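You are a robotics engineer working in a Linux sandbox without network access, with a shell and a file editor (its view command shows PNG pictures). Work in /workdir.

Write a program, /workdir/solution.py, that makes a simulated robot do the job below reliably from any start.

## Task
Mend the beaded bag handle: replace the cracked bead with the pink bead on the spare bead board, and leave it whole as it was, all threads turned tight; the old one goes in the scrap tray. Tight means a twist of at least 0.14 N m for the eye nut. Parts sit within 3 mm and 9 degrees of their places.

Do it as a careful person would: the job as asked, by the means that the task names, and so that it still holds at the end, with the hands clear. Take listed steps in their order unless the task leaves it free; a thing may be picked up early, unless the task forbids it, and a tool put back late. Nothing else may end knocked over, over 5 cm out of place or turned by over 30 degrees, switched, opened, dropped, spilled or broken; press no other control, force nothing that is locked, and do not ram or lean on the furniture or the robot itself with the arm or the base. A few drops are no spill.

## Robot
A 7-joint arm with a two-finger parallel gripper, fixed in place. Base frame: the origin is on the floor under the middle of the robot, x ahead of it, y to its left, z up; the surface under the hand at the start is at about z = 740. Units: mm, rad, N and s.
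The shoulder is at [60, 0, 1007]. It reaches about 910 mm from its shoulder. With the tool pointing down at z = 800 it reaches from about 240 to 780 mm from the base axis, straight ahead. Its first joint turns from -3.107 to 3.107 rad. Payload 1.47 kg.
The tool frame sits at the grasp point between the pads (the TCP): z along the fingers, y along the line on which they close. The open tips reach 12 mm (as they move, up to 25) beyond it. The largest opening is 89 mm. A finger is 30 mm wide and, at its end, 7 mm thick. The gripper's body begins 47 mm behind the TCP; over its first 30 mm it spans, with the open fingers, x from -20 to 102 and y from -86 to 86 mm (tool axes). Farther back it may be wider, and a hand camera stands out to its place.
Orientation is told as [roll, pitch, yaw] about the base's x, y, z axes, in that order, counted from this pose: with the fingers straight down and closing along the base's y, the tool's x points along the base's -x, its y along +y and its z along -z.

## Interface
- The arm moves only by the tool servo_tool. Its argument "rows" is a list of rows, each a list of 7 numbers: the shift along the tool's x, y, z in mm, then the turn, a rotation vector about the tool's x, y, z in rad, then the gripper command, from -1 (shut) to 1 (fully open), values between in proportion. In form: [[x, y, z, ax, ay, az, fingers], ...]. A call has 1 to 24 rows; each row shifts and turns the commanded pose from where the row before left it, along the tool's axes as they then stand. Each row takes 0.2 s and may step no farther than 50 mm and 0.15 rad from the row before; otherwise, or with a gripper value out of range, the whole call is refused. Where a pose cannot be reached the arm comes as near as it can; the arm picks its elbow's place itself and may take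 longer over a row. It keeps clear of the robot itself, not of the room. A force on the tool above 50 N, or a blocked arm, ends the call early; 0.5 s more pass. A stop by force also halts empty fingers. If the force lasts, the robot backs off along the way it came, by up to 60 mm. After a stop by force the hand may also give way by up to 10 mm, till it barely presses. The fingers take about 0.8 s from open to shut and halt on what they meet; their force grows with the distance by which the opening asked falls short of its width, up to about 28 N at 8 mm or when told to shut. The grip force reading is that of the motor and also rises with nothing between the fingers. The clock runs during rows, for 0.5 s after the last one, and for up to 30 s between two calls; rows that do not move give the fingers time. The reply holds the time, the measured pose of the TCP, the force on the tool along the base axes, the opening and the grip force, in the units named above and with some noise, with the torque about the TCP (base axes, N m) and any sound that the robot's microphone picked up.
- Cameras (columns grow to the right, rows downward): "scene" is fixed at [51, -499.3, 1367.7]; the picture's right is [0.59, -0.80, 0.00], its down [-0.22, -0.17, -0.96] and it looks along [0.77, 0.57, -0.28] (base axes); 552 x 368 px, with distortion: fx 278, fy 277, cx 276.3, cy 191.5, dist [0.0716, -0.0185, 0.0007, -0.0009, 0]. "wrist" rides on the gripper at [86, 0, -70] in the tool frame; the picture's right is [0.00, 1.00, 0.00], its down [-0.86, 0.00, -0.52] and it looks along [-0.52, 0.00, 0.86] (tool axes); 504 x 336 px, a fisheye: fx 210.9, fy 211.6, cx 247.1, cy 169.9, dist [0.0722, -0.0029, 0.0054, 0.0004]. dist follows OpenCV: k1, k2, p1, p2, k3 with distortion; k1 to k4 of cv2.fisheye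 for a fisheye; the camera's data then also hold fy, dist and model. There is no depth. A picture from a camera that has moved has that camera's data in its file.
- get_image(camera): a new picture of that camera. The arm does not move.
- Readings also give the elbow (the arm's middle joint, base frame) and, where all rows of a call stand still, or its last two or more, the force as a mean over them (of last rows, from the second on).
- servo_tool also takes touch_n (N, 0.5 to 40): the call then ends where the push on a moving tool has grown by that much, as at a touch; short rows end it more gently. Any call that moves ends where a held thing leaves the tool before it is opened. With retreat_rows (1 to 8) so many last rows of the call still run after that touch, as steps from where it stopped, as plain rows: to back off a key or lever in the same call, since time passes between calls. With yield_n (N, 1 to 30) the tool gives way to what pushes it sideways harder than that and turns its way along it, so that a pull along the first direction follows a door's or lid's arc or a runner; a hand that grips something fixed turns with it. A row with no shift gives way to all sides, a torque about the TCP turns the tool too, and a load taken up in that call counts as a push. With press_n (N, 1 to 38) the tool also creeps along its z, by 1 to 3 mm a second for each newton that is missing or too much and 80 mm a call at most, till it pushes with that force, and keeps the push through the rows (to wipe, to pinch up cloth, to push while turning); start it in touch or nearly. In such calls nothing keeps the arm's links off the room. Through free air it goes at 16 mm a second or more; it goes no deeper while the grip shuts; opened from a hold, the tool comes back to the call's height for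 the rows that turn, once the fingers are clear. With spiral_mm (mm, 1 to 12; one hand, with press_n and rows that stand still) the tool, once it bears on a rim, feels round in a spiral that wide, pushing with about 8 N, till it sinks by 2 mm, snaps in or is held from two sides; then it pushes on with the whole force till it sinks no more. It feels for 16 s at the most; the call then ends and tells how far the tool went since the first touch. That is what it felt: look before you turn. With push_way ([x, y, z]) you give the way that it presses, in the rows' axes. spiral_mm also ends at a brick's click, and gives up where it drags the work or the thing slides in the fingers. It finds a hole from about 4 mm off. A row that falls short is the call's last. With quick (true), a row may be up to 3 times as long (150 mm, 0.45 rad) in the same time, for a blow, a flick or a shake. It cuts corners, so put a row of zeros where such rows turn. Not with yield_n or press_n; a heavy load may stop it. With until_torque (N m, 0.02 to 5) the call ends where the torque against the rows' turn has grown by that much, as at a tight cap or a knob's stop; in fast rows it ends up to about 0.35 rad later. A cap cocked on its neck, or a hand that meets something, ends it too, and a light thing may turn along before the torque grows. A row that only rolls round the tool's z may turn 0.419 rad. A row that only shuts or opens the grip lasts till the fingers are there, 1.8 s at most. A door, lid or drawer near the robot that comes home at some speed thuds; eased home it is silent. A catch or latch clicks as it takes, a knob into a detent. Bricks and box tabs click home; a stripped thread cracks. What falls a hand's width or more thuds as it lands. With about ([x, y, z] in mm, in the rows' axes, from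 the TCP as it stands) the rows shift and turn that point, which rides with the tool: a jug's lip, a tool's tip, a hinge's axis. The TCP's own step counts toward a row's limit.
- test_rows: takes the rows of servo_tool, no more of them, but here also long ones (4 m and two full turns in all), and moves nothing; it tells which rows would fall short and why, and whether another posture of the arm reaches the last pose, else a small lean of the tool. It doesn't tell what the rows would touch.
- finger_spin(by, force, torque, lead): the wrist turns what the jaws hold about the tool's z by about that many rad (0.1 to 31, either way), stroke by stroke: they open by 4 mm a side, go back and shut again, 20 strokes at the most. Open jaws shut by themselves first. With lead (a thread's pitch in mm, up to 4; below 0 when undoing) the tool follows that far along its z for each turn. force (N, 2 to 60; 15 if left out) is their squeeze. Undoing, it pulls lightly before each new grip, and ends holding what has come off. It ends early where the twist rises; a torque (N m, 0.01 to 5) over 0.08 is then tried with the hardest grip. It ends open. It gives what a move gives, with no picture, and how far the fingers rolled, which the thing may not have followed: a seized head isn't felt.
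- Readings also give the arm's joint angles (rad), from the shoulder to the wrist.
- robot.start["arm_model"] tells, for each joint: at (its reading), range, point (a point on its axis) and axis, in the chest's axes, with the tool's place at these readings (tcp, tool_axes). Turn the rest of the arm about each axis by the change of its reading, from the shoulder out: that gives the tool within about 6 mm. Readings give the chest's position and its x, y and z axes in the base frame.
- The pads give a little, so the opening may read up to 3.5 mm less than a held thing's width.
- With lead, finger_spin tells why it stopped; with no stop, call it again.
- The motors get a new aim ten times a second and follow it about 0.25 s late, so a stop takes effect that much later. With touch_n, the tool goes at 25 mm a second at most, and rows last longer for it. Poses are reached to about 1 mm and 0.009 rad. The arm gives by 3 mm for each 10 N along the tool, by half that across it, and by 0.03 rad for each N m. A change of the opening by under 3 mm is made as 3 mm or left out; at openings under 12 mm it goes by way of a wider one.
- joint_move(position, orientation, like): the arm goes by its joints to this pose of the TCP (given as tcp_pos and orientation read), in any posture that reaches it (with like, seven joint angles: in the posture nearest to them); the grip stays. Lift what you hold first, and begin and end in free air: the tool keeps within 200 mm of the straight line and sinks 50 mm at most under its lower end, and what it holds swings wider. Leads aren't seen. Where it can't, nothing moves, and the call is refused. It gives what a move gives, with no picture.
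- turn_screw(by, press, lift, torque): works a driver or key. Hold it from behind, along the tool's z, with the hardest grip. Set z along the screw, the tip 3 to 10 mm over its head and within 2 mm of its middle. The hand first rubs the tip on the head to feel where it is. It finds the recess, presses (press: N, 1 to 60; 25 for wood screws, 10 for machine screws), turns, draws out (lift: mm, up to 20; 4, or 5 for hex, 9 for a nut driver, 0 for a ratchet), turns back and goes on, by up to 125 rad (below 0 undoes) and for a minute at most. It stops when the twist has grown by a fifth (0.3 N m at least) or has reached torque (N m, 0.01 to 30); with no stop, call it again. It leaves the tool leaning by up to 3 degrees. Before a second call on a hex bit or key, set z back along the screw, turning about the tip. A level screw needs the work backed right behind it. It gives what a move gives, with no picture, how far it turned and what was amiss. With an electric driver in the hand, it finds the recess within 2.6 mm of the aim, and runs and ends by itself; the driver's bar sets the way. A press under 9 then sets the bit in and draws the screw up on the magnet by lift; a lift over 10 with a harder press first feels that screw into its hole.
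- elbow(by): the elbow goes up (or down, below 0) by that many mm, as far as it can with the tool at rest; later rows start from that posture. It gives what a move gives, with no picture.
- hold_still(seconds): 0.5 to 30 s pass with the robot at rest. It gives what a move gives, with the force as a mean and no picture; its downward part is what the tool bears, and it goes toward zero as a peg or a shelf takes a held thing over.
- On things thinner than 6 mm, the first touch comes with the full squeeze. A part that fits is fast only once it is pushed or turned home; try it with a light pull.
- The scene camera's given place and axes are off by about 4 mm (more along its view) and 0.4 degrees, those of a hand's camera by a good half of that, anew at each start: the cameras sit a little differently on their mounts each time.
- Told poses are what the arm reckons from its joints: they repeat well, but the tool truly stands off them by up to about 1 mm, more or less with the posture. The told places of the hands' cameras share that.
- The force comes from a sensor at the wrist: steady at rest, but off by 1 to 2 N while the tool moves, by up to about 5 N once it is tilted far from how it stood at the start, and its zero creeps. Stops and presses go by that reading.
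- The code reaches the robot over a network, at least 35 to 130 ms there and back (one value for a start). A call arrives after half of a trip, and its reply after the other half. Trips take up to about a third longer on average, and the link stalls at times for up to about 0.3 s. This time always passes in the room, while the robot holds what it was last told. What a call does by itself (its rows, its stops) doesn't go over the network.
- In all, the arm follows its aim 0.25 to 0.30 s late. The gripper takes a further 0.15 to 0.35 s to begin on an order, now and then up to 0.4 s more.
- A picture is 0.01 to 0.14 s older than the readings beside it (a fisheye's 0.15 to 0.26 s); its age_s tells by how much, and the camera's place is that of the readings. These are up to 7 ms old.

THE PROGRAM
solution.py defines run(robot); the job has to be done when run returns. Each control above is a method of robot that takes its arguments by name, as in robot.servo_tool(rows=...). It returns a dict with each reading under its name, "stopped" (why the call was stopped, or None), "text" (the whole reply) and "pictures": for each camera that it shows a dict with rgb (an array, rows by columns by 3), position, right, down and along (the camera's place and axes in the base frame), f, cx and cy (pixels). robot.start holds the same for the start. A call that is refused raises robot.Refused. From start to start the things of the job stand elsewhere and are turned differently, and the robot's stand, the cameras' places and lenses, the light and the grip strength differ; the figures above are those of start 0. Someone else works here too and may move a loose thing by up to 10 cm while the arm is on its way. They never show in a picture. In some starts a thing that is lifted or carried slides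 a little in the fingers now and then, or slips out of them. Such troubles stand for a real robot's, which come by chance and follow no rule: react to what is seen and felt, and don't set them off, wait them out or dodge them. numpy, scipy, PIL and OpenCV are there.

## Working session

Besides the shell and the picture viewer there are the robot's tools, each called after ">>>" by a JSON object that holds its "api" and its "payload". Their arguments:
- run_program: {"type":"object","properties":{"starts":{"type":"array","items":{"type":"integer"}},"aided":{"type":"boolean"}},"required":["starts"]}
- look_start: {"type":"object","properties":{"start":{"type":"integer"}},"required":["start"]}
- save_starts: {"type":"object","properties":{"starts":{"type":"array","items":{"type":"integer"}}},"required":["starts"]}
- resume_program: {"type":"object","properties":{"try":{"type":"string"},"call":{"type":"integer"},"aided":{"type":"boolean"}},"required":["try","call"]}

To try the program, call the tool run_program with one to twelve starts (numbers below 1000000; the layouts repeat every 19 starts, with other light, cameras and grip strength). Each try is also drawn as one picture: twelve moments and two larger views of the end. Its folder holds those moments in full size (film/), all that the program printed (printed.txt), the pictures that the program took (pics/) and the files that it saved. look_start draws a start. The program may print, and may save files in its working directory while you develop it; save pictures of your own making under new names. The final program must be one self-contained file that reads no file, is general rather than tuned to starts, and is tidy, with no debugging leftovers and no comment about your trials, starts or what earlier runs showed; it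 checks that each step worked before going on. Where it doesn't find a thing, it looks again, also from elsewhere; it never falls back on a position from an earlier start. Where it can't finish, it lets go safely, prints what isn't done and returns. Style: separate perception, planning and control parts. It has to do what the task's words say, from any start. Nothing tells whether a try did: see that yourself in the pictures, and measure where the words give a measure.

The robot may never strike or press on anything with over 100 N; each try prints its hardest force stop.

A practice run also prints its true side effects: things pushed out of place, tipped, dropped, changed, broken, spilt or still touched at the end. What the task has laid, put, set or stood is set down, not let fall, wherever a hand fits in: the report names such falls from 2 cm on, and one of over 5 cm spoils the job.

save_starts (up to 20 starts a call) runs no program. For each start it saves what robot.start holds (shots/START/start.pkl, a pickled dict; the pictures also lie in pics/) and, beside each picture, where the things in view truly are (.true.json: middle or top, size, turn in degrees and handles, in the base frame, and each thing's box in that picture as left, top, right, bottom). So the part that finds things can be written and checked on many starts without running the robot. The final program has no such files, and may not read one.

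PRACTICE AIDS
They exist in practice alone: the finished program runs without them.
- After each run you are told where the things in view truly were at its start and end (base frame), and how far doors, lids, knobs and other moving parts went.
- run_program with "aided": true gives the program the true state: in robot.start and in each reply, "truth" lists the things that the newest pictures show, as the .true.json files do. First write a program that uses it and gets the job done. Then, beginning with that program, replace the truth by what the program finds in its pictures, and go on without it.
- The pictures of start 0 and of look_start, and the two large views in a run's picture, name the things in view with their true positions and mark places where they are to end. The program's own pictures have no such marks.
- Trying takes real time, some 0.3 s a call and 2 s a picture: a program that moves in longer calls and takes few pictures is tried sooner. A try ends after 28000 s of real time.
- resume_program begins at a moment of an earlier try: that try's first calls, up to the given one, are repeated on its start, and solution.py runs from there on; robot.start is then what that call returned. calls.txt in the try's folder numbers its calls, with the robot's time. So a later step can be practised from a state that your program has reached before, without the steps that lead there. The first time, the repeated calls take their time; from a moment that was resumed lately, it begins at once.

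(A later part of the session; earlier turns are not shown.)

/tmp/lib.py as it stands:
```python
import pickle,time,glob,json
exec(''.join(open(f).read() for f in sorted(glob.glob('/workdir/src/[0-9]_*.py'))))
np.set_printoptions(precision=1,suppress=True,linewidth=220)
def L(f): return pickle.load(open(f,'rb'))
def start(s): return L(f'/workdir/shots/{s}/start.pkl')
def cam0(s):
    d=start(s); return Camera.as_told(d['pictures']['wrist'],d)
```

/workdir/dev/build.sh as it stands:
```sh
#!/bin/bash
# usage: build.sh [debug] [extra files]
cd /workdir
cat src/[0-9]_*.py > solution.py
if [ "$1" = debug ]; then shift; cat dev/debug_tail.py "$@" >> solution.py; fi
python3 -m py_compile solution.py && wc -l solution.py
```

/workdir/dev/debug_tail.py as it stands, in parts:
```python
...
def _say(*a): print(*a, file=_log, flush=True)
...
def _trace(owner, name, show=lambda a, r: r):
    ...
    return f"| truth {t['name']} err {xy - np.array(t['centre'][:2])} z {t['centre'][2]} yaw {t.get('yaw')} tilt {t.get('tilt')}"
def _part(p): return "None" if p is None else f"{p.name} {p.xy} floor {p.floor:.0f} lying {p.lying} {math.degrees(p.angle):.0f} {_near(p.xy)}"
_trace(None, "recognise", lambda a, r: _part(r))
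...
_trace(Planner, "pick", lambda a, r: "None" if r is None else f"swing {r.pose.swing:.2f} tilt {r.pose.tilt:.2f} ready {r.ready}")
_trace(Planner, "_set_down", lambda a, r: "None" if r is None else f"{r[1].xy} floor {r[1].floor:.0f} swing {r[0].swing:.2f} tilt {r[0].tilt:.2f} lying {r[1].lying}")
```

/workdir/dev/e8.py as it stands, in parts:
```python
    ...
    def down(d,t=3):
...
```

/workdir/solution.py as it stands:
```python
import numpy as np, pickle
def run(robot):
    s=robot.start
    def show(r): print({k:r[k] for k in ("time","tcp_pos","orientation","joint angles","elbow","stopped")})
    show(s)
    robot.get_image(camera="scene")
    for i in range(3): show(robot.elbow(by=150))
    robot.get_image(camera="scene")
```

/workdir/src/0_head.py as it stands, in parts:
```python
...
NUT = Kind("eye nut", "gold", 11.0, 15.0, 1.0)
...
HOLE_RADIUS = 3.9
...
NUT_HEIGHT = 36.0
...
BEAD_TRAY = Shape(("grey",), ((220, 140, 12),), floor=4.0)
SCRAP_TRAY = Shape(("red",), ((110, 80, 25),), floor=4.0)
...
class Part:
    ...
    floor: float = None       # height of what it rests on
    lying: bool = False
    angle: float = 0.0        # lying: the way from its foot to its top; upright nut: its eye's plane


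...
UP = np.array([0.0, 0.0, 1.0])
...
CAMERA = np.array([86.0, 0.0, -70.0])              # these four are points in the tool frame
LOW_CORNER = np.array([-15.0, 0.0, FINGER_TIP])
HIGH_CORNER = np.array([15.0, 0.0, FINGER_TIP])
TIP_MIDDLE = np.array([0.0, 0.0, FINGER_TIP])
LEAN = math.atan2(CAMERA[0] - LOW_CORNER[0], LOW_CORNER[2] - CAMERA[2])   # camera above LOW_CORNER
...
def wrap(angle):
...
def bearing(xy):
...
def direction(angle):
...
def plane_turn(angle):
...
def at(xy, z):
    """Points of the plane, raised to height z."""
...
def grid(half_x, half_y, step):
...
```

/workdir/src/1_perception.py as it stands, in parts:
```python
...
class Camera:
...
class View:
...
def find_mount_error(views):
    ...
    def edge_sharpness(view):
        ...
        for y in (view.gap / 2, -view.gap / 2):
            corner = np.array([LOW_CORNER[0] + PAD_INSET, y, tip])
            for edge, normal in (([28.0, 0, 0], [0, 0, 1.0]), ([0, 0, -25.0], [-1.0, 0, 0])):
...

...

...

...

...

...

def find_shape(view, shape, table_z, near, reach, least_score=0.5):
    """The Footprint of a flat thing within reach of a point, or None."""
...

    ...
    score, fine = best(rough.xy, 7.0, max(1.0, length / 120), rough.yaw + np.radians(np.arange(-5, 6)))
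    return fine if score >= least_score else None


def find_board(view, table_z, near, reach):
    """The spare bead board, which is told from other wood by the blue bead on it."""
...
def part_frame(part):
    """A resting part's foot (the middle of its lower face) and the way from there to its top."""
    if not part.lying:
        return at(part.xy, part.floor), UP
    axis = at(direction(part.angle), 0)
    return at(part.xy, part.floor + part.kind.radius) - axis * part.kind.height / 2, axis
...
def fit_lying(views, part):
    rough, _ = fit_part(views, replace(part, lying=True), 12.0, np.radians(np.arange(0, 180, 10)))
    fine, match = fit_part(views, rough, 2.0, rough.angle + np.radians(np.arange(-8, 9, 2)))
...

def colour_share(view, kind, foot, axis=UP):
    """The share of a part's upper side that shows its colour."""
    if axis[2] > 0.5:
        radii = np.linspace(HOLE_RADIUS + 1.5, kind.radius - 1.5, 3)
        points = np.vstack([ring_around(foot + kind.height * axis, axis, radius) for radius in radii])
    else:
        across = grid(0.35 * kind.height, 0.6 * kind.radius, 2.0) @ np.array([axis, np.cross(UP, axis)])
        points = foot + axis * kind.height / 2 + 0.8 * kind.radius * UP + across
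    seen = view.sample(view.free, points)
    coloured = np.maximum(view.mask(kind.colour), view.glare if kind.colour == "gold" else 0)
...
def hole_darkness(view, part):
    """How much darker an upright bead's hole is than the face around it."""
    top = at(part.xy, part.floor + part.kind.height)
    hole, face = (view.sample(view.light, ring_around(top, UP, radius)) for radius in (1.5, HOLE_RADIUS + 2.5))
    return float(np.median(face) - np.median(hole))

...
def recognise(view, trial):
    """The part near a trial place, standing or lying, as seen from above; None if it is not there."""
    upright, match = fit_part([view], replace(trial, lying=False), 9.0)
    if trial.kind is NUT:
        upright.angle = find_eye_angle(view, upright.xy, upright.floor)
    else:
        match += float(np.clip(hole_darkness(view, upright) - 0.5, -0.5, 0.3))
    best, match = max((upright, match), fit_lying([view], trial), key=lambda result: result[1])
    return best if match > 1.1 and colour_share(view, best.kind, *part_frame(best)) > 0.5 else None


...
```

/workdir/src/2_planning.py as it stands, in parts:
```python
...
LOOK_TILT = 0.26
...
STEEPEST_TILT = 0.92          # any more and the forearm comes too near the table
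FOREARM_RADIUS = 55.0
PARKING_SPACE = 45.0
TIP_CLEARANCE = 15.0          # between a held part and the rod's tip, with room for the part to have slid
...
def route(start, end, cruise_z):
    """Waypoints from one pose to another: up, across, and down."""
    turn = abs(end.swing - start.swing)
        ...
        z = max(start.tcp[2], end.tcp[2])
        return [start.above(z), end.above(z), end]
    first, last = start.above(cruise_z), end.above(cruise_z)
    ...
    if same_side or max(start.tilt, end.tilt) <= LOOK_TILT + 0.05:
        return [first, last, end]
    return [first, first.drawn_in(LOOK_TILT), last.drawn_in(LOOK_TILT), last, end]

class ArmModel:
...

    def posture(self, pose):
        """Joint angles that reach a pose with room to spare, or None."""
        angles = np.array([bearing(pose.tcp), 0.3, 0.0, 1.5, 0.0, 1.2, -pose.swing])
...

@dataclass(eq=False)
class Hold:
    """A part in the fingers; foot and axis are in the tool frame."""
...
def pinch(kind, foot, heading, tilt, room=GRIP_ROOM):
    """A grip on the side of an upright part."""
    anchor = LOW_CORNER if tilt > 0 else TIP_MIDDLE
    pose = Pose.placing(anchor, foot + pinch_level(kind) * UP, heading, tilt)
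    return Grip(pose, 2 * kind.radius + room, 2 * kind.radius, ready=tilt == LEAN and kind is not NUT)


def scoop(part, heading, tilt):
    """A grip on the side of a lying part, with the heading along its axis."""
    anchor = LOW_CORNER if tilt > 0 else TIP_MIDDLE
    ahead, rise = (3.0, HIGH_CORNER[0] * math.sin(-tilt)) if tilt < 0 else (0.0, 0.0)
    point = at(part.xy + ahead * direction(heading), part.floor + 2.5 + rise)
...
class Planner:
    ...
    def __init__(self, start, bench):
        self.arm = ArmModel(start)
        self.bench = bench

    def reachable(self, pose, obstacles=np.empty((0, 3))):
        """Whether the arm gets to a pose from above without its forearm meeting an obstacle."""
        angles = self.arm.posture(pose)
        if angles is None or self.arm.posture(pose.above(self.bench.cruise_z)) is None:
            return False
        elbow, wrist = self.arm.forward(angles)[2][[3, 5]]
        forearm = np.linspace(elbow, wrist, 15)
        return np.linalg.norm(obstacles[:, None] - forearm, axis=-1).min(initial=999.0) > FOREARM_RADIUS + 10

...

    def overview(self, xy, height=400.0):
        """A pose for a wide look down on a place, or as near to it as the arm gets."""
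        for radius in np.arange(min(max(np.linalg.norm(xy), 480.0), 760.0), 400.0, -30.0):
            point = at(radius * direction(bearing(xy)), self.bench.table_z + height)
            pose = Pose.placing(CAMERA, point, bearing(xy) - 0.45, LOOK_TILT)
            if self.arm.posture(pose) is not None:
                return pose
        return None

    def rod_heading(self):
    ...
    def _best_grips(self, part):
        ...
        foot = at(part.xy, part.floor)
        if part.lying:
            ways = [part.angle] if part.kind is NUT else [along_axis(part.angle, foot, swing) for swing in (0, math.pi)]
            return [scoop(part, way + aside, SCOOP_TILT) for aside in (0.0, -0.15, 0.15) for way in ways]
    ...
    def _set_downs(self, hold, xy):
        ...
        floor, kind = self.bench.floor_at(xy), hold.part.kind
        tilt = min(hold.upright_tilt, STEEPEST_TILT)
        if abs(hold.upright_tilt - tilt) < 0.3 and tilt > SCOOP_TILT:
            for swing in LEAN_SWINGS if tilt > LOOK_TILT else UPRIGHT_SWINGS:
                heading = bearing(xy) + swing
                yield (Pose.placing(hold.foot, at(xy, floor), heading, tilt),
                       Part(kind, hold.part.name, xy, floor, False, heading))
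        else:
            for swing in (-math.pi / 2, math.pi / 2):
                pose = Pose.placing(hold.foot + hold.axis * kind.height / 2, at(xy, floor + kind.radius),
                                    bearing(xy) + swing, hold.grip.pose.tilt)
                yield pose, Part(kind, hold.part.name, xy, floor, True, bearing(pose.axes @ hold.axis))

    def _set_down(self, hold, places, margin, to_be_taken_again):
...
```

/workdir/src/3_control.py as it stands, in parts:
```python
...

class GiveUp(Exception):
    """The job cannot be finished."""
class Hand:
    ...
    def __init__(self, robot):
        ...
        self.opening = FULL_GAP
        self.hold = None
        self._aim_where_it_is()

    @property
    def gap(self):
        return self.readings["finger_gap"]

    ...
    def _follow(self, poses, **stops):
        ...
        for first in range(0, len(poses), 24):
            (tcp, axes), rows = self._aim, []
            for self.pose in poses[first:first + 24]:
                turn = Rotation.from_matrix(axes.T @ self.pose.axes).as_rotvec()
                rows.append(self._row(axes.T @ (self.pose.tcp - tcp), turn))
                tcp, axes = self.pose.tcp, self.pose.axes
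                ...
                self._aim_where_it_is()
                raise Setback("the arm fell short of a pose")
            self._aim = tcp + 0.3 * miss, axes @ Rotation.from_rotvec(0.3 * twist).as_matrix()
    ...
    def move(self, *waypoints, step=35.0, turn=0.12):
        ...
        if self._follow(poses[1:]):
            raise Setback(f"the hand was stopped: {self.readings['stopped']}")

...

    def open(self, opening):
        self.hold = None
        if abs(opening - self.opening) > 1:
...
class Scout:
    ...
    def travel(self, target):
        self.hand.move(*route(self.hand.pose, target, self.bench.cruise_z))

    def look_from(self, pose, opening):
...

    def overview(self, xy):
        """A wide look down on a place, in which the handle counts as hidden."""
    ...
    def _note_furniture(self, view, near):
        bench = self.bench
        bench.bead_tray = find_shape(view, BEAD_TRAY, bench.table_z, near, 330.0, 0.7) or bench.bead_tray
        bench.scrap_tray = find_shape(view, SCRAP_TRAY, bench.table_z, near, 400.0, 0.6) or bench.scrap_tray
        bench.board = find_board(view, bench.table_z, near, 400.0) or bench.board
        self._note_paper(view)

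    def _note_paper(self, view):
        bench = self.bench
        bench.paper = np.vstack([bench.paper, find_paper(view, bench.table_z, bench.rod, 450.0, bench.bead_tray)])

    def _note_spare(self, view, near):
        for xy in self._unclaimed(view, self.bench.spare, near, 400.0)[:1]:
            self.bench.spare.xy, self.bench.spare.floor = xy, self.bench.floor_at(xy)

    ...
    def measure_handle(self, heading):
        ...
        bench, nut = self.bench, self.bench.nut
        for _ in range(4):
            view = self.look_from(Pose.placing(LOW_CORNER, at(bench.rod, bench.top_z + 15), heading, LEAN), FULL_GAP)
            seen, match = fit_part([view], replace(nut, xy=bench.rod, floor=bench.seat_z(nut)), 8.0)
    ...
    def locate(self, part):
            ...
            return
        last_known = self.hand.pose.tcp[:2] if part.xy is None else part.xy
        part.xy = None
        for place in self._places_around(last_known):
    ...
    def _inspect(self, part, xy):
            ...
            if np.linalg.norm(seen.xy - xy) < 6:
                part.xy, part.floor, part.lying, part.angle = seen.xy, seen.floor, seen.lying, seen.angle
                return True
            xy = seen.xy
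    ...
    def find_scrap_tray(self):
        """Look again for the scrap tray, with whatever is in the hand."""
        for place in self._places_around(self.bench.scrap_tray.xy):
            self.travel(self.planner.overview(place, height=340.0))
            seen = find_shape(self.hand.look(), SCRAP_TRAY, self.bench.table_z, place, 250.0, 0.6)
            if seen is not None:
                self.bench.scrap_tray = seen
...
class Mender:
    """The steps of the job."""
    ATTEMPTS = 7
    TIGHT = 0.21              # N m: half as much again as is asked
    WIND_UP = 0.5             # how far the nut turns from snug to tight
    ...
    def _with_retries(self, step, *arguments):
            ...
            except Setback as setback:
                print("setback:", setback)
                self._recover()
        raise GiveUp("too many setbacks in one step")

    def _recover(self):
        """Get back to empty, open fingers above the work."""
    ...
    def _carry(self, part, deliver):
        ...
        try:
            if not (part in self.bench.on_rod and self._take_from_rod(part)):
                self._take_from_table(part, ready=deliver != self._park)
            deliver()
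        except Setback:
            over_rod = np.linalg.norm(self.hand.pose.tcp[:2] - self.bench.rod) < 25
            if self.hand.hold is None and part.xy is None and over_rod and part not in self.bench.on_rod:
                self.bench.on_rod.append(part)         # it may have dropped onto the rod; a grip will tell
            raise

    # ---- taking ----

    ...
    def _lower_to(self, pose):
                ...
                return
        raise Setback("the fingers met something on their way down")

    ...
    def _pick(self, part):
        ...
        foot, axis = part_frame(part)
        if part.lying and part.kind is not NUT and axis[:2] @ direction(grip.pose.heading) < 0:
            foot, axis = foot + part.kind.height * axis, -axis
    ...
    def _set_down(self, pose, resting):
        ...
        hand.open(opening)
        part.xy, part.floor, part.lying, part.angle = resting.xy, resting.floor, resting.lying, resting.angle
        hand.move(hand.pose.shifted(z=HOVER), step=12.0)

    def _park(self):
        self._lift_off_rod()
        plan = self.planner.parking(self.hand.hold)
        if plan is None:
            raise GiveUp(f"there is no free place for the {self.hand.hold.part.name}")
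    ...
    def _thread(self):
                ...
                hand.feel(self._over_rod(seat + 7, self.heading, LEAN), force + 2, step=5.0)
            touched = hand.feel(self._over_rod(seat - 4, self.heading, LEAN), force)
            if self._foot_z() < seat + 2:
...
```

View /tmp/a.png

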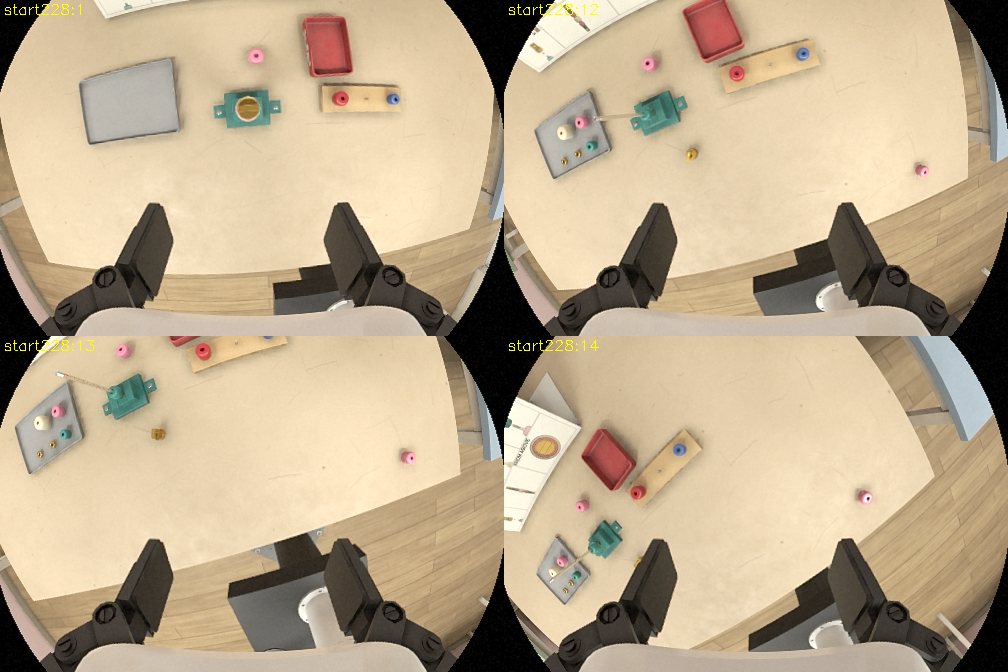

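```bash
cd /workdir; python3 - <<'E'
exec(open('/tmp/lib.py').read())
ims=[]
for run,i in [('020_start237',38),('020_start237',39),('020_start237',41),('020_start237',44),('020_start237',45),('020_start237',46),('020_start237',48),('016_start198',37)]:
    d=L(f'runs/{run}/snap_{i:03d}.pkl'); v=View(Camera(*d['camera']),d['pic'],d)
    t=[x for x in d['truth'] if x['name']=='eye nut'][0]
    u=np.round(v.project(np.array(t['centre']))).astype(int)
    im=np.pad(d['pic']['rgb'],((60,60),(60,60),(0,0)))[u[1]+15:u[1]+105,u[0]+15:u[0]+105]
    ims.append(cv2.resize(im,None,fx=3,fy=3,interpolation=cv2.INTER_CUBIC))
cv2.imwrite('/tmp/a.png',np.vstack([np.hstack(ims[:4]),np.hstack(ims[4:])])[...,::-1])
E
grep -n "slipped" runs/020_start237/log.txt | grep -v "_carry\|_take " ; grep -n -B3 "slipped" runs/020_start237/log.txt | grep -v raised | cut -c1-150 | head
```

```text
23:  move raised Setback('the eye nut slipped out of the fingers')
68:  move raised Setback('the spacer bead slipped out of the fingers')
170:  move raised Setback('the eye nut slipped out of the fingers')
183:  move raised Setback('the eye nut slipped out of the fingers')
19-  rest -0.58
20-  _comes_free True empty -0.1 turns 6.00
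21-  _set_down [549.8 459.2] floor 744 swing -0.80 tilt -0.00 lying False
--
64-LOOK 14 _pinch_on_rod/look_from/_look2 t=321.2 tcp=[544.3, 302.8, 973.3] q=[ 1.1  0.1 -0.4  2.1 -1.   0.8  1.7]
65-  fit_rod_tip [551.1 300.6] 1.35 | truth teal bead err [1.1 0.6] z 789.0 yaw -89.0 tilt 0
66-  shut_on True 17.3 of 18.0
--
166-  shut_on True 21.2 of 22.0
167-  _set_down None
```

View /tmp/a.png

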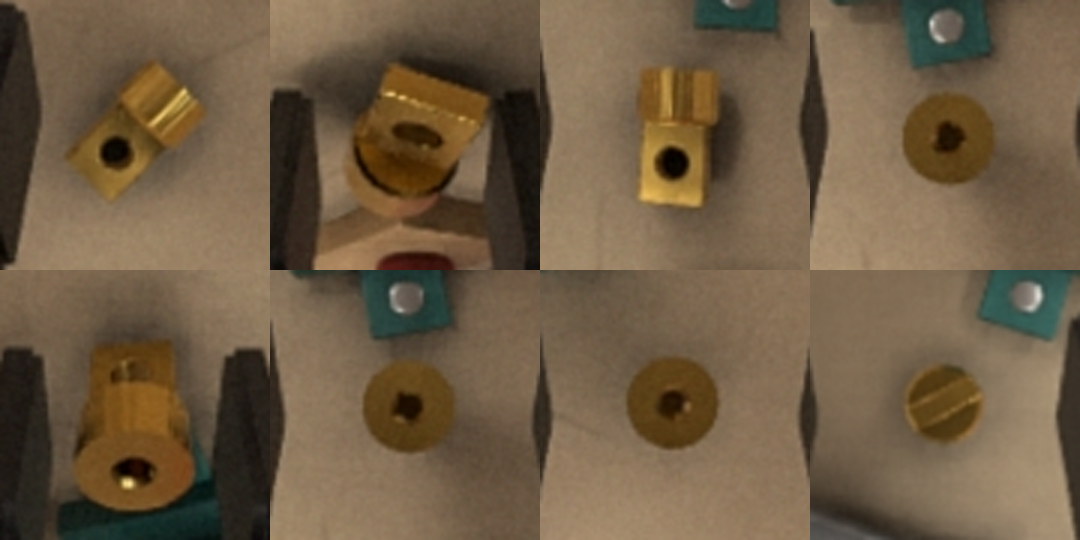

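```bash
cd /workdir; cat > /tmp/el.py <<'E'
exec(open('/tmp/lib.py').read())
import os
for run in sorted(glob.glob('/workdir/runs/020_*'))+sorted(glob.glob('/workdir/runs/016_*'))[:5]:
    s=int(run.split('start')[-1]); a=ArmModel(start(s%19)); o=[]
    for f in sorted(glob.glob(run+'/snap_*.pkl'))[::2]:
        d=L(f); p=Pose.measured(d); q=a.posture(p)
        if q is None: o.append(-1); continue
        e0=a.forward(q)[2][3]; e=a.forward(np.array(d['joint angles']))[2][3]
        o.append(int(np.linalg.norm(e-e0)))
    print(s,*o)
E
python3 /tmp/el.py
```

```text
228 0 10 4 28 29 30 2 11 1 25 59 61 18 11 11 18 103
229 1 0 92 15 15 15 24 27 58 16 38 46 14 36 43 11 42 35 25 24 50 59
231 0 6 143 0 1 4 4 2 10 0 3 7 5 12 13 5 16 3 1 0
233 0 9 48 8 7 7 5 26 6 35 38 4 26 15 4 28 31 23 5
237 1 0 69 6 45 12 13 13 12 94 26 8 24 21 7 30 26 6 24 10 22 56 80 81 20 23 22 20 67
238 0 12 4 11 10 5 30 42 64 16 6 7 13 7 6 3 3 4 23 65
240 1 11 64 14 13 12 2 4 10 25 74 84 25 75 142
242 0 14 0 8 3 0 25 2 7 20 12 11 18 5 6 5 3 7 24 55
191 1 4 311 13 14 13 24 26 38 7 24 20 8 14 19 28 7 24 18 34 15
193 0 5 12 34 34 32 35 47 53 42 31 59 41 30 67 66 30 10 45 51
195 3 9 50 8 7 6 1 29 7 40 44 6 40 33 6 39 38 32 7
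196 1 8 22 31 28 27 38 33 101 27 46 41 28 46 36 23 38 21 32
198 0 1 276 2 2 2 12 13 22 2 22 22 2 18 22 2 16 9 2 48 4 70
```

```bash
cd /workdir; git init -q 2>/dev/null; mkdir -p dev/v1; cp src/*.py dev/v1/; rm -rf .git; cat > dev/sub.py <<'E'
def sub(p, pairs):
    p='/workdir/'+p; s=open(p).read()
    for a,b in pairs:
        assert s.count(a)==1,(p,a,s.count(a))
        s=s.replace(a,b)
    open(p,'w').write(s)
E
python3 - <<'E'
exec(open('/workdir/dev/sub.py').read())
sub('src/0_head.py',[
('''@dataclass(eq=False)
class Part:''','''UPRIGHT, LYING, INVERTED = "upright", "lying", "inverted"      # only the nut can stand inverted


@dataclass(eq=False)
class Part:'''),
('''    lying: bool = False
    angle: float = 0.0        # lying: the way from its foot to its top; upright nut: its eye's plane
''','''    stance: str = UPRIGHT
    angle: float = 0.0        # lying: the way from its foot to its top; upright nut: its eye's plane

    def rest_as(self, other):
        self.xy, self.floor, self.stance, self.angle = other.xy, other.floor, other.stance, other.angle
'''),
])
sub('src/1_perception.py',[
('''    if not part.lying:
        return at(part.xy, part.floor), UP
''','''    if part.stance == UPRIGHT:
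        return at(part.xy, part.floor), UP
    if part.stance == INVERTED:
        return at(part.xy, part.floor + NUT_HEIGHT), -UP
'''),
("replace(part, lying=True), 12.0","replace(part, stance=LYING), 12.0"),
('''def colour_share(view, kind, foot, axis=UP):
    """The share of a part's upper side that shows its colour."""
    if axis[2] > 0.5:
        radii = np.linspace(HOLE_RADIUS + 1.5, kind.radius - 1.5, 3)
        points = np.vstack([ring_around(foot + kind.height * axis, axis, radius) for radius in radii])
    else:
        across = grid(0.35 * kind.height, 0.6 * kind.radius, 2.0) @ np.array([axis, np.cross(UP, axis)])
        points = foot + axis * kind.height / 2 + 0.8 * kind.radius * UP + across
''','''def upper_face(part):
    """The middle of a standing part's upper face."""
    return at(part.xy, part.floor + (NUT_HEIGHT if part.stance == INVERTED else part.kind.height))


def colour_share(view, part):
    """The share of a part's upper side that shows its colour."""
    kind = part.kind
    if part.stance == LYING:
        across = grid(0.35 * kind.height, 0.6 * kind.radius, 2.0) @ plane_turn(part.angle).T
        points = at(part.xy + across, part.floor + 1.8 * kind.radius)
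    else:
        radii = np.linspace(HOLE_RADIUS + 1.5, kind.radius - 1.5, 3)
        points = np.vstack([ring_around(upper_face(part), UP, radius) for radius in radii])
'''),
('''    """How much darker an upright bead's hole is than the face around it."""
    top = at(part.xy, part.floor + part.kind.height)
    hole, face = (view.sample(view.light, ring_around(top, UP, radius)) for radius in (1.5, HOLE_RADIUS + 2.5))
''','''    """How much darker the middle of a standing part is than the face around it."""
    hole, face = (view.sample(view.light, ring_around(upper_face(part), UP, radius))
                  for radius in (1.5, HOLE_RADIUS + 2.5))
'''),
('''    upright, match = fit_part([view], replace(trial, lying=False), 9.0)
    if trial.kind is NUT:
        upright.angle = find_eye_angle(view, upright.xy, upright.floor)
    else:
        match += float(np.clip(hole_darkness(view, upright) - 0.5, -0.5, 0.3))
    best, match = max((upright, match), fit_lying([view], trial), key=lambda result: result[1])
    return best if match > 1.1 and colour_share(view, best.kind, *part_frame(best)) > 0.5 else None
''','''    results = [fit_lying([view], trial)]
    for stance in (UPRIGHT, INVERTED) if trial.kind is NUT else (UPRIGHT,):
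        standing, match = fit_part([view], replace(trial, stance=stance), 9.0)
        if trial.kind is NUT and stance == UPRIGHT:
            standing.angle = find_eye_angle(view, standing.xy, standing.floor)
        else:
            match += float(np.clip(hole_darkness(view, standing) - 0.5, -0.5, 0.3))
        results.append((standing, match))
    best, match = max(results, key=lambda result: result[1])
    return best if match > 1.1 and colour_share(view, best) > 0.5 else None
'''),
])
sub('src/2_planning.py',[
("FOREARM_RADIUS = 55.0\n","FOREARM_ROOM = 110.0          # around the line from the elbow to the wrist\n"),
('''    def posture(self, pose):
''','''    def elbow_drift(self, angles, pose):
        """How far the elbow is from its place in the elbow-up posture."""
        upright = self.posture(pose)
        return 0.0 if upright is None else np.linalg.norm(self.forward(angles)[2][3] - self.forward(upright)[2][3])

    def posture(self, pose):
'''),
('''    anchor = LOW_CORNER if tilt > 0 else TIP_MIDDLE
    ahead, rise = (3.0, HIGH_CORNER[0] * math.sin(-tilt)) if tilt < 0 else (0.0, 0.0)
    point = at(part.xy + ahead * direction(heading), part.floor + 2.5 + rise)
    return Grip(Pose.placing(anchor, point, heading, tilt), 2 * part.kind.radius + GRIP_ROOM,
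                2 * part.kind.radius, ready=False)
''','''    kind = part.kind
    anchor = FRONT_CORNER if tilt < 0 else REAR_CORNER if tilt > 0 else TIP_MIDDLE
    point = at(part.xy + (kind.height / 2 + 1) * (tilt < 0) * direction(heading), part.floor + 2.5)
    return Grip(Pose.placing(anchor, point, heading, tilt), 2 * kind.radius + GRIP_ROOM, 2 * kind.radius, ready=False)


def topple_grip(nut, heading):
    """A grip on the body of the inverted nut, from which it can be laid on its side."""
    point = at(nut.xy - 8.0 * direction(heading), nut.floor + NUT_HEIGHT - NUT.height)
    return Grip(Pose.placing(REAR_CORNER, point, heading, SCOOP_TILT), 2 * NUT.radius + GRIP_ROOM, 2 * NUT.radius,
                ready=False)
'''),
('''        self.bench = bench

    def reachable(self, pose, obstacles=np.empty((0, 3))):
        """Whether the arm gets to a pose from above without its forearm meeting an obstacle."""
''','''        self.bench = bench
        self.blocked = []             # poses at which the arm was held up

    def reachable(self, pose, obstacles):
        """Whether the arm gets to a pose from above without its forearm meeting an obstacle."""
        if any(np.linalg.norm(pose.tcp[:2] - other.tcp[:2]) < 25
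               and abs(wrap(pose.heading - other.heading)) + abs(pose.tilt - other.tilt) < 0.3
               for other in self.blocked):
            return False
'''),
("> FOREARM_RADIUS + 10","> FOREARM_ROOM"),
('''            if self.arm.posture(pose) is not None:
                return pose
        return None
''','''            if self.arm.posture(pose) is not None:
                break
        return pose
'''),
('''        if part.lying:
            ways = ''','''        if part.stance == INVERTED:
            return [topple_grip(part, bearing(foot) + swing) for swing in UPRIGHT_SWINGS]
        if part.stance == LYING:
            ways = '''),
('''        if part.lying:
            return [scoop(part, along''','''        if part.stance == LYING:
            return [scoop(part, along'''),
('''        tilt = min(hold.upright_tilt, STEEPEST_TILT)
        if abs(hold.upright_tilt - tilt) < 0.3 and tilt > SCOOP_TILT:
            for swing in LEAN_SWINGS if tilt > LOOK_TILT else UPRIGHT_SWINGS:
                heading = bearing(xy) + swing
                yield (Pose.placing(hold.foot, at(xy, floor), heading, tilt),
                       Part(kind, hold.part.name, xy, floor, False, heading))
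        else:
            for swing in (-math.pi / 2, math.pi / 2):
                pose = Pose.placing(hold.foot + hold.axis * kind.height / 2, at(xy, floor + kind.radius),
                                    bearing(xy) + swing, hold.grip.pose.tilt)
                yield pose, Part(kind, hold.part.name, xy, floor, True, bearing(pose.axes @ hold.axis))
''','''        for stance, lean in ((UPRIGHT, 0.0), (LYING, math.pi / 2), (LYING, -math.pi / 2), (INVERTED, math.pi)):
            wanted = wrap(hold.upright_tilt - lean)
            tilt = float(np.clip(wanted, SCOOP_TILT, STEEPEST_TILT))
            if abs(wanted - tilt) < 0.35:
                break
        outline = np.vstack([whole_points(kind, hold.foot, hold.axis), REAR_CORNER, FRONT_CORNER])
        for swing in LEAN_SWINGS if tilt > LOOK_TILT else UPRIGHT_SWINGS:
            heading = bearing(xy) + swing
            pose = Pose.placing(hold.foot + hold.axis * kind.height / 2, at(xy, floor), heading, tilt)
            lowest = pose.tcp[2] + (outline @ pose.axes[2]).min()
            yield (pose.shifted(z=floor - lowest),
                   Part(kind, hold.part.name, xy, floor, stance, heading + math.pi * (lean < 0)))
'''),
])
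sub('src/3_control.py',[
('''class GiveUp(Exception):''','''class Blocked(Setback):
    """The arm was held up on its way."""


class GiveUp(Exception):'''),
('''        self.hold = None
        self._aim_where_it_is()

    @property
    def gap''','''        self.hold = None
        self._aim_where_it_is()
        self.trail = [self.pose]      # the poses of the latest move

    @property
    def gap'''),
('''            (tcp, axes), rows = self._aim, []
            for self.pose in poses[first:first + 24]:
''','''            (tcp, axes), rows = self._aim, []
            self.trail = [self.pose] + poses[first:first + 24]
            for self.pose in self.trail[1:]:
'''),
('raise Setback("the arm fell short of a pose")','raise Blocked("the arm fell short of a pose")'),
('''raise Setback(f"the hand was stopped: {self.readings['stopped']}")''','''raise Blocked(self.readings["stopped"])'''),
('''    def open(self, opening):
''','''    def raise_elbow(self):
        self._take(self.robot.elbow(by=200.0))

    def open(self, opening):
'''),
('''        self.hand.move(*route(self.hand.pose, target, self.bench.cruise_z))
''','''        """Go up, across and down, with the elbow high so that the forearm stays above the handle."""
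        hand = self.hand
        hand.move(*route(hand.pose, target, self.bench.cruise_z))
        if self.planner.arm.elbow_drift(np.array(hand.readings["joint angles"]), hand.pose) > 50:
            hand.raise_elbow()
        if hand.pose.tcp[2] > target.tcp[2] + 0.1:
            hand.move(target)
'''),
('''        bench.bead_tray = find_shape(view, BEAD_TRAY, bench.table_z, near, 330.0, 0.7) or bench.bead_tray
        bench.scrap_tray = find_shape(view, SCRAP_TRAY, bench.table_z, near, 400.0, 0.6) or bench.scrap_tray
        bench.board = find_board(view, bench.table_z, near, 400.0) or bench.board
''','''        bench.bead_tray = bench.bead_tray or find_shape(view, BEAD_TRAY, bench.table_z, near, 330.0, 0.8)
        bench.scrap_tray = bench.scrap_tray or find_shape(view, SCRAP_TRAY, bench.table_z, near, 400.0, 0.6)
        bench.board = bench.board or find_board(view, bench.table_z, near, 400.0)
'''),
('''        last_known = self.hand.pose.tcp[:2] if part.xy is None else part.xy
''','''        last_known = self.hand.pose.tcp[:2] if part.xy is None else part.xy
'''),
("                part.xy, part.floor, part.lying, part.angle = seen.xy, seen.floor, seen.lying, seen.angle\n","                part.rest_as(seen)\n"),
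('''        """Look again for the scrap tray, with whatever is in the hand."""
        for place in self._places_around(self.bench.scrap_tray.xy):
            self.travel(self.planner.overview(place, height=340.0))
            seen = find_shape(self.hand.look(), SCRAP_TRAY, self.bench.table_z, place, 250.0, 0.6)
''','''        """Look again for the scrap tray, which may have been moved."""
        for place in self._places_around(self.bench.scrap_tray.xy):
            seen = find_shape(self.overview(place), SCRAP_TRAY, self.bench.table_z, place, 250.0, 0.6)
'''),
("    ATTEMPTS = 7\n","    ATTEMPTS = 10\n"),
('''                print("setback:", setback)
                self._recover()
''','''                print("setback:", setback)
                if isinstance(setback, Blocked):
                    self.planner.blocked.append(self.hand.pose)
                self._recover()
'''),
('''        try:
            if not (part in self.bench.on_rod and self._take_from_rod(part)):
                self._take_from_table(part, ready=deliver != self._park)
            deliver()
        except Setback:
            over_rod = np.linalg.norm(self.hand.pose.tcp[:2] - self.bench.rod) < 25
            if self.hand.hold is None and part.xy is None and over_rod and part not in self.bench.on_rod:
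                self.bench.on_rod.append(part)         # it may have dropped onto the rod; a grip will tell
            raise
''','''        bench = self.bench
        try:
            if deliver == self._scrap:
                self.scout.find_scrap_tray()
            if not (part in bench.on_rod and self._take_from_rod(part)):
                self._take_from_table(part, ready=deliver != self._park)
            deliver()
        except Setback:
            over_rod = any(np.linalg.norm(pose.tcp[:2] - bench.rod) < 25 for pose in self.hand.trail)
            if self.hand.hold is None and part.xy is None and over_rod and part not in bench.on_rod:
                bench.on_rod.append(part)              # it may have dropped onto the rod; a grip will tell
            raise
'''),
('raise Setback("the fingers met something on their way down")','raise Blocked("the fingers met something on their way down")'),
("        for _ in range(4):\n            if self._pick(part).ready","        for _ in range(5):\n            if self._pick(part).ready"),
("        if part.lying and part.kind is not NUT","        if part.stance == LYING and part.kind is not NUT"),
("        part.xy, part.floor, part.lying, part.angle = resting.xy, resting.floor, resting.lying, resting.angle\n","        part.rest_as(resting)\n"),
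('''        self._lift_off_rod()
        self.scout.find_scrap_tray()
''','''        self._lift_off_rod()
'''),
("self._over_rod(seat - 4, self.heading, LEAN)","self._over_rod(seat - 8, self.heading, LEAN)"),
])
sub('src/2_planning.py',[
('''    """Waypoints from one pose to another: up, across, and down."""''','''    """Waypoints from one pose to a place above another: up, and across."""'''),
("return [start.above(z), end.above(z), end]","return [start.above(z), end.above(z)]"),
("return [first, last, end]","return [first, last]"),
("last.drawn_in(LOOK_TILT), last, end]","last.drawn_in(LOOK_TILT), last]"),
('''    def overview(self, xy, height=400.0):''','''    def overview(self, xy):'''),
("self.bench.table_z + height)\n            pose = Pose.placing(CAMERA","self.bench.table_z + 400)\n            pose = Pose.placing(CAMERA"),
])
import glob
for f in glob.glob('/workdir/src/*.py'):
    s=open(f).read().replace('LOW_CORNER','REAR_CORNER').replace('HIGH_CORNER','FRONT_CORNER'); open(f,'w').write(s)
s=open('/workdir/dev/debug_tail.py').read().replace('lying {p.lying}','{p.stance}').replace('lying {r[1].lying}','{r[1].stance}')
s+='''_trace(Hand, "raise_elbow", lambda a, r: f"{np.array(a[0].readings['joint angles'])} off {a[0].measured.tcp - a[0].pose.tcp}")\n'''
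open('/workdir/dev/debug_tail.py','w').write(s)
E
grep -n "REAR_CORNER\|FRONT_CORNER" src/0_head.py; grep -n "\.lying\|lying=" src/*.py dev/show.py; dev/build.sh debug
```

```text
111:REAR_CORNER = np.array([-15.0, 0.0, FINGER_TIP])
112:FRONT_CORNER = np.array([15.0, 0.0, FINGER_TIP])
114:LEAN = math.atan2(CAMERA[0] - REAR_CORNER[0], REAR_CORNER[2] - CAMERA[2])   # camera above REAR_CORNER
1781 solution.py
```

```bash
cd /workdir; cat > dev/exp_drops.py <<'E'

# ---- development only: take the handle apart, then let parts fall on purpose to practise finding them again ----
CYCLES = 14
def run(robot):
    import builtins, traceback
    rng = np.random.default_rng(int(robot.start["pictures"]["wrist"]["rgb"].sum()))
    globals()["print"] = lambda *a: _say("  PRINT", *a)
    m = Mender(robot); b, h = m.bench, m.hand
    m._with_retries(m._size_up)
    parts = list(reversed(b.on_rod[2:]))
    for part in parts: m._with_retries(m._carry, part, m._park)
    parts = [parts[0]] * 3 + [parts[1], parts[1], parts[2], parts[3], parts[3], parts[4], parts[4], parts[5]]
    good = bad = 0
    for cycle in range(CYCLES):
        part = parts[rng.integers(len(parts))]; state = [0]
        def deliver():
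            if state[0]: return m._park()
            state[0] = 1
            target = m._over_rod(b.rod_tip_z + TIP_CLEARANCE, m.heading, h.pose.tilt)
            poses = [h.pose]
            for w in route(h.pose, target, b.cruise_z) + [target]: poses += path(poses[-1], w, 35.0, 0.12)
            poses = poses[1:]; k = int(rng.integers(0, max(1, len(poses) - 3))); row0 = h._row; n = [0]; wide = h.hold.gap + 8
            def row(*a):
                r = row0(*a)
                if n[0] >= k: r[6] = 2 * wide / FULL_GAP - 1
                n[0] += 1
                return r
            h._row = row
            _say(f"DROP {cycle} {part.name} near {poses[min(k + 2, len(poses) - 1)].tcp} t={h.readings['time']}")
            try: h._follow(poses)
            finally: del h._row
            h._take(robot.servo_tool(rows=[h._row()] * 5))
        t0 = h.readings["time"]
        try:
            m._with_retries(m._carry, part, deliver); good += 1
            _say(f"CYCLE {cycle} {part.name} ok {h.readings['time'] - t0:.0f} s")
        except Exception as e:
            bad += 1
            _say(f"CYCLE {cycle} {part.name} FAILED {e!r}", "" if isinstance(e, GiveUp) else traceback.format_exc())
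            parts = [p for p in parts if p is not part]
            if part in b.on_rod: b.on_rod.remove(part)
            try: m._recover()
            except GiveUp: break
            if not parts: break
    builtins.print("good", good, "bad", bad)
E
cat > /tmp/bt2.py <<'E'
exec(open('/tmp/lib.py').read())
import re
src=open('/workdir/src/1_perception.py').read()
i=src.index('def find_shape'); j=src.index('def find_board')
exec(src[i:j].replace('def find_shape','def fs').replace('return fine if score >= least_score else None','return fine,score'))
o=[]
for run in sorted(glob.glob('/workdir/runs/0[12][0569]_*')):
    try: t=open(run+'/log.txt').read(); i=int(re.findall(r'LOOK (\d+) overview',t)[0])
    except Exception: continue
    d=L(f'{run}/snap_{i:03d}.pkl'); v=View(Camera(*d['camera']),d['pic'],d)
    o.append([round(float(fs(v,sh,740,v.eye[:2],r)[1]),2) for sh,r in ((BEAD_TRAY,330.),(SCRAP_TRAY,400.))])
print(np.sort(np.array(o),axis=0).T.tolist())
E
python3 /tmp/bt2.py; dev/build.sh debug dev/exp_drops.py
```

```text
[[0.9, 0.91, 0.91, 0.91, 0.92, 0.92, 0.92, 0.92, 0.92, 0.92, 0.92, 0.93, 0.93, 0.93, 0.93, 0.93, 0.93, 0.93, 0.93, 0.93, 0.93, 0.93, 0.93, 0.93, 0.93, 0.93, 0.93, 0.93, 0.93, 0.93, 0.93, 0.94], [0.75, 0.79, 0.81, 0.82, 0.83, 0.84, 0.84, 0.84, 0.84, 0.84, 0.84, 0.85, 0.85, 0.85, 0.85, 0.86, 0.86, 0.86, 0.86, 0.87, 0.87, 0.87, 0.88, 0.88, 0.88, 0.89, 0.89, 0.9, 0.9, 0.92, 0.92, 0.93]]
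1826 solution.py
```

>>> {"api": "run_program", "payload": {"starts": [247,252,259,261], "aided": true}}

```text
start 247: the program crashed; ended at 7 s after 3 calls; force stops 0; side effects: none; picture: runs/023_start247/film.png
truly, at the start (base frame, mm): teal bead middle [650.0, 250.0, 789.0], turned -90.0 degrees; pink bead middle [742.0, 227.0, 752.0], turned 34.0 degrees; cream bead middle [650.0, 250.0, 848.0], turned -90.0 degrees; pink bead middle [650.0, 250.0, 885.0], turned -90.0 degrees; teal bead middle [650.0, 250.0, 907.0], turned -90.0 degrees; eye nut middle [650.0, 250.0, 935.0], turned -90.0 degrees; cracked bead middle [650.0, 250.0, 811.0], turned -90.0 degrees; scrap tray top [758.0, 93.0, 744.0], turned -176.0 degrees
truly, at the end (base frame, mm): teal bead middle [650.0, 250.0, 789.0], turned -90.0 degrees; pink bead middle [742.0, 227.0, 752.0], turned 34.0 degrees; cream bead middle [650.0, 250.0, 848.0], turned -90.0 degrees; pink bead middle [650.0, 250.0, 885.0], turned -90.0 degrees; teal bead middle [650.0, 250.0, 907.0], turned -90.0 degrees; eye nut middle [650.0, 250.0, 935.0], turned -90.0 degrees; cracked bead middle [650.0, 250.0, 811.0], turned -90.0 degrees; scrap tray top [758.0, 93.0, 744.0], turned -176.0 degrees; red bead middle [660.0, 80.0, 764.0], turned -90.0 degrees; scrap tray middle [758.0, 93.0, 752.0], turned -176.0 degrees; spare bead board middle [660.0, 20.0, 751.0], turned -90.0 degrees; bead tray middle [690.0, 490.0, 746.0], turned -90.0 degrees; blue bead middle [660.0, -40.0, 762.0], turned -90.0 degrees; leaflet middle [967.0, 307.0, 873.0], turned -92.0 degrees
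Traceback (most recent call last):
  File "solution.py", line 1790, in run
    m._with_retries(m._size_up)
    ~~~~~~~~~~~~~~~^^^^^^^^^^^^
  File "solution.py", line 1363, in _with_retries
    return step(*arguments)
  File "solution.py", line 1387, in _size_up
    self.scout.survey()
    ~~~~~~~~~~~~~~~~~^^
  File "solution.py", line 1194, in survey
    view = hand.look()
  File "solution.py", line 1737, in _look2
    _say(f"LOOK {_n[0]} {who} t={d['time']} tcp={d['tcp_pos']} q={np.array(d['joint angles'])}")
    ~~~~^^^^^^^^^^^^^^^^^^^^^^^^^^^^^^^^^^^^^^^^^^^^^^^^^^^^^^^^^^^^^^^^^^^^^^^^^^^^^^^^^^^^^^^^
  File "solution.py", line 1726, in _say
    def _say(*a): print(*a, file=_log, flush=True)
                  ~~~~~^^^^^^^^^^^^^^^^^^^^^^^^^^^
TypeError: run.<locals>.<lambda>() got an unexpected keyword argument 'file'

start 252: the program crashed; ended at 7 s after 3 calls; force stops 0; side effects: none; picture: runs/023_start252/film.png
truly, at the start (base frame, mm): teal bead middle [550.0, 150.0, 789.0], turned -90.0 degrees; pink bead middle [516.0, 204.0, 752.0], turned 27.0 degrees; cream bead middle [550.0, 150.0, 848.0], turned -90.0 degrees; pink bead middle [550.0, 150.0, 885.0], turned -90.0 degrees; teal bead middle [550.0, 150.0, 907.0], turned -90.0 degrees; eye nut middle [550.0, 150.0, 935.0], turned -90.0 degrees; cracked bead middle [550.0, 150.0, 811.0], turned -90.0 degrees; scrap tray top [659.0, 35.0, 744.0], turned -106.0 degrees; red bead middle [560.0, -20.0, 764.0], turned -90.0 degrees
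truly, at the end (base frame, mm): teal bead middle [550.0, 150.0, 789.0], turned -90.0 degrees; pink bead middle [516.0, 204.0, 752.0], turned 27.0 degrees; cream bead middle [550.0, 150.0, 848.0], turned -90.0 degrees; pink bead middle [550.0, 150.0, 885.0], turned -90.0 degrees; teal bead middle [550.0, 150.0, 907.0], turned -90.0 degrees; eye nut middle [550.0, 150.0, 935.0], turned -90.0 degrees; cracked bead middle [550.0, 150.0, 811.0], turned -90.0 degrees; scrap tray top [659.0, 35.0, 744.0], turned -106.0 degrees; red bead middle [560.0, -20.0, 764.0], turned -90.0 degrees; scrap tray middle [659.0, 35.0, 752.0], turned -106.0 degrees; spare bead board middle [560.0, -80.0, 751.0], turned -90.0 degrees; bead tray middle [590.0, 390.0, 746.0], turned -90.0 degrees; blue bead middle [560.0, -140.0, 762.0], turned -90.0 degrees
Traceback (most recent call last):
  File "solution.py", line 1790, in run
    m._with_retries(m._size_up)
    ~~~~~~~~~~~~~~~^^^^^^^^^^^^
  File "solution.py", line 1363, in _with_retries
    return step(*arguments)
  File "solution.py", line 1387, in _size_up
    self.scout.survey()
    ~~~~~~~~~~~~~~~~~^^
  File "solution.py", line 1194, in survey
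    view = hand.look()
  File "solution.py", line 1737, in _look2
    _say(f"LOOK {_n[0]} {who} t={d['time']} tcp={d['tcp_pos']} q={np.array(d['joint angles'])}")
    ~~~~^^^^^^^^^^^^^^^^^^^^^^^^^^^^^^^^^^^^^^^^^^^^^^^^^^^^^^^^^^^^^^^^^^^^^^^^^^^^^^^^^^^^^^^^
  File "solution.py", line 1726, in _say
    def _say(*a): print(*a, file=_log, flush=True)
                  ~~~~~^^^^^^^^^^^^^^^^^^^^^^^^^^^
TypeError: run.<locals>.<lambda>() got an unexpected keyword argument 'file'

start 259: the program crashed; ended at 7 s after 3 calls; force stops 0; side effects: none; picture: runs/023_start259/film.png
truly, at the start (base frame, mm): teal bead middle [550.0, 100.0, 789.0], turned -90.0 degrees; pink bead middle [491.0, -10.0, 752.0], turned -42.0 degrees; cream bead middle [550.0, 100.0, 848.0], turned -90.0 degrees; pink bead middle [550.0, 100.0, 885.0], turned -90.0 degrees; teal bead middle [550.0, 100.0, 907.0], turned -90.0 degrees; eye nut middle [550.0, 100.0, 935.0], turned -90.0 degrees; cracked bead middle [550.0, 100.0, 811.0], turned -90.0 degrees; scrap tray top [670.0, -130.0, 744.0], turned -90.0 degrees
truly, at the end (base frame, mm): teal bead middle [550.0, 100.0, 789.0], turned -90.0 degrees; pink bead middle [491.0, -10.0, 752.0], turned -42.0 degrees; cream bead middle [550.0, 100.0, 848.0], turned -90.0 degrees; pink bead middle [550.0, 100.0, 885.0], turned -90.0 degrees; teal bead middle [550.0, 100.0, 907.0], turned -90.0 degrees; eye nut middle [550.0, 100.0, 935.0], turned -90.0 degrees; cracked bead middle [550.0, 100.0, 811.0], turned -90.0 degrees; scrap tray top [670.0, -130.0, 744.0], turned -90.0 degrees; red bead middle [560.0, -70.0, 764.0], turned -90.0 degrees; bead tray middle [590.0, 340.0, 746.0], turned -90.0 degrees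; spare bead board middle [560.0, -130.0, 751.0], turned -90.0 degrees; blue bead middle [560.0, -190.0, 762.0], turned -90.0 degrees; leaflet middle [825.0, 262.0, 873.0], turned -87.0 degrees; scrap tray middle [670.0, -130.0, 752.0], turned -90.0 degrees
Traceback (most recent call last):
  File "solution.py", line 1790, in run
    m._with_retries(m._size_up)
    ~~~~~~~~~~~~~~~^^^^^^^^^^^^
  File "solution.py", line 1363, in _with_retries
    return step(*arguments)
  File "solution.py", line 1387, in _size_up
    self.scout.survey()
    ~~~~~~~~~~~~~~~~~^^
  File "solution.py", line 1194, in survey
    view = hand.look()
  File "solution.py", line 1737, in _look2
    _say(f"LOOK {_n[0]} {who} t={d['time']} tcp={d['tcp_pos']} q={np.array(d['joint angles'])}")
    ~~~~^^^^^^^^^^^^^^^^^^^^^^^^^^^^^^^^^^^^^^^^^^^^^^^^^^^^^^^^^^^^^^^^^^^^^^^^^^^^^^^^^^^^^^^^
  File "solution.py", line 1726, in _say
    def _say(*a): print(*a, file=_log, flush=True)
                  ~~~~~^^^^^^^^^^^^^^^^^^^^^^^^^^^
TypeError: run.<locals>.<lambda>() got an unexpected keyword argument 'file'

start 261: the program crashed; ended at 6 s after 3 calls; force stops 0; side effects: none; picture: runs/023_start261/film.png
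truly, at the start (base frame, mm): pink bead middle [403.0, -504.0, 752.0], turned 151.0 degrees; cream bead middle [566.0, -424.0, 848.0], turned -135.0 degrees; pink bead middle [566.0, -424.0, 885.0], turned -135.0 degrees; teal bead middle [566.0, -424.0, 907.0], turned -135.0 degrees; eye nut middle [566.0, -424.0, 935.0], turned -135.0 degrees; cracked bead middle [566.0, -424.0, 811.0], turned -135.0 degrees; scrap tray top [508.0, -637.0, 744.0], turned 61.0 degrees; blue bead middle [368.0, -636.0, 762.0], turned -135.0 degrees
truly, at the end (base frame, mm): pink bead middle [403.0, -504.0, 752.0], turned 151.0 degrees; cream bead middle [566.0, -424.0, 848.0], turned -135.0 degrees; pink bead middle [566.0, -424.0, 885.0], turned -135.0 degrees; teal bead middle [566.0, -424.0, 907.0], turned -135.0 degrees; eye nut middle [566.0, -424.0, 935.0], turned -135.0 degrees; cracked bead middle [566.0, -424.0, 811.0], turned -135.0 degrees; scrap tray top [508.0, -637.0, 744.0], turned 61.0 degrees; red bead middle [452.0, -552.0, 764.0], turned -135.0 degrees; spare bead board middle [410.0, -594.0, 751.0], turned -135.0 degrees; bead tray middle [764.0, -283.0, 746.0], turned -135.0 degrees; scrap tray middle [508.0, -637.0, 752.0], turned 61.0 degrees; blue bead middle [368.0, -636.0, 762.0], turned -135.0 degrees; leaflet middle [862.0, -568.0, 873.0], turned -143.0 degrees
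Traceback (most recent call last):
  File "solution.py", line 1790, in run
    m._with_retries(m._size_up)
    ~~~~~~~~~~~~~~~^^^^^^^^^^^^
  File "solution.py", line 1363, in _with_retries
    return step(*arguments)
  File "solution.py", line 1387, in _size_up
    self.scout.survey()
    ~~~~~~~~~~~~~~~~~^^
  File "solution.py", line 1194, in survey
    view = hand.look()
  File "solution.py", line 1737, in _look2
    _say(f"LOOK {_n[0]} {who} t={d['time']} tcp={d['tcp_pos']} q={np.array(d['joint angles'])}")
    ~~~~^^^^^^^^^^^^^^^^^^^^^^^^^^^^^^^^^^^^^^^^^^^^^^^^^^^^^^^^^^^^^^^^^^^^^^^^^^^^^^^^^^^^^^^^
  File "solution.py", line 1726, in _say
    def _say(*a): print(*a, file=_log, flush=True)
                  ~~~~~^^^^^^^^^^^^^^^^^^^^^^^^^^^
TypeError: run.<locals>.<lambda>() got an unexpected keyword argument 'file'
```

```bash
cd /workdir; sed -i 's/^def _say(\*a): print(\*a, file=_log, flush=True)/def _say(*a, _p=print): _p(*a, file=_log, flush=True)/' dev/debug_tail.py; grep -n "def _say" dev/debug_tail.py; dev/build.sh debug dev/exp_drops.py; python3 -m pyflakes solution.py 2>&1 | head
```

```text
7:def _say(*a, _p=print): _p(*a, file=_log, flush=True)
1826 solution.py
python3.13: No module named pyflakes
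```

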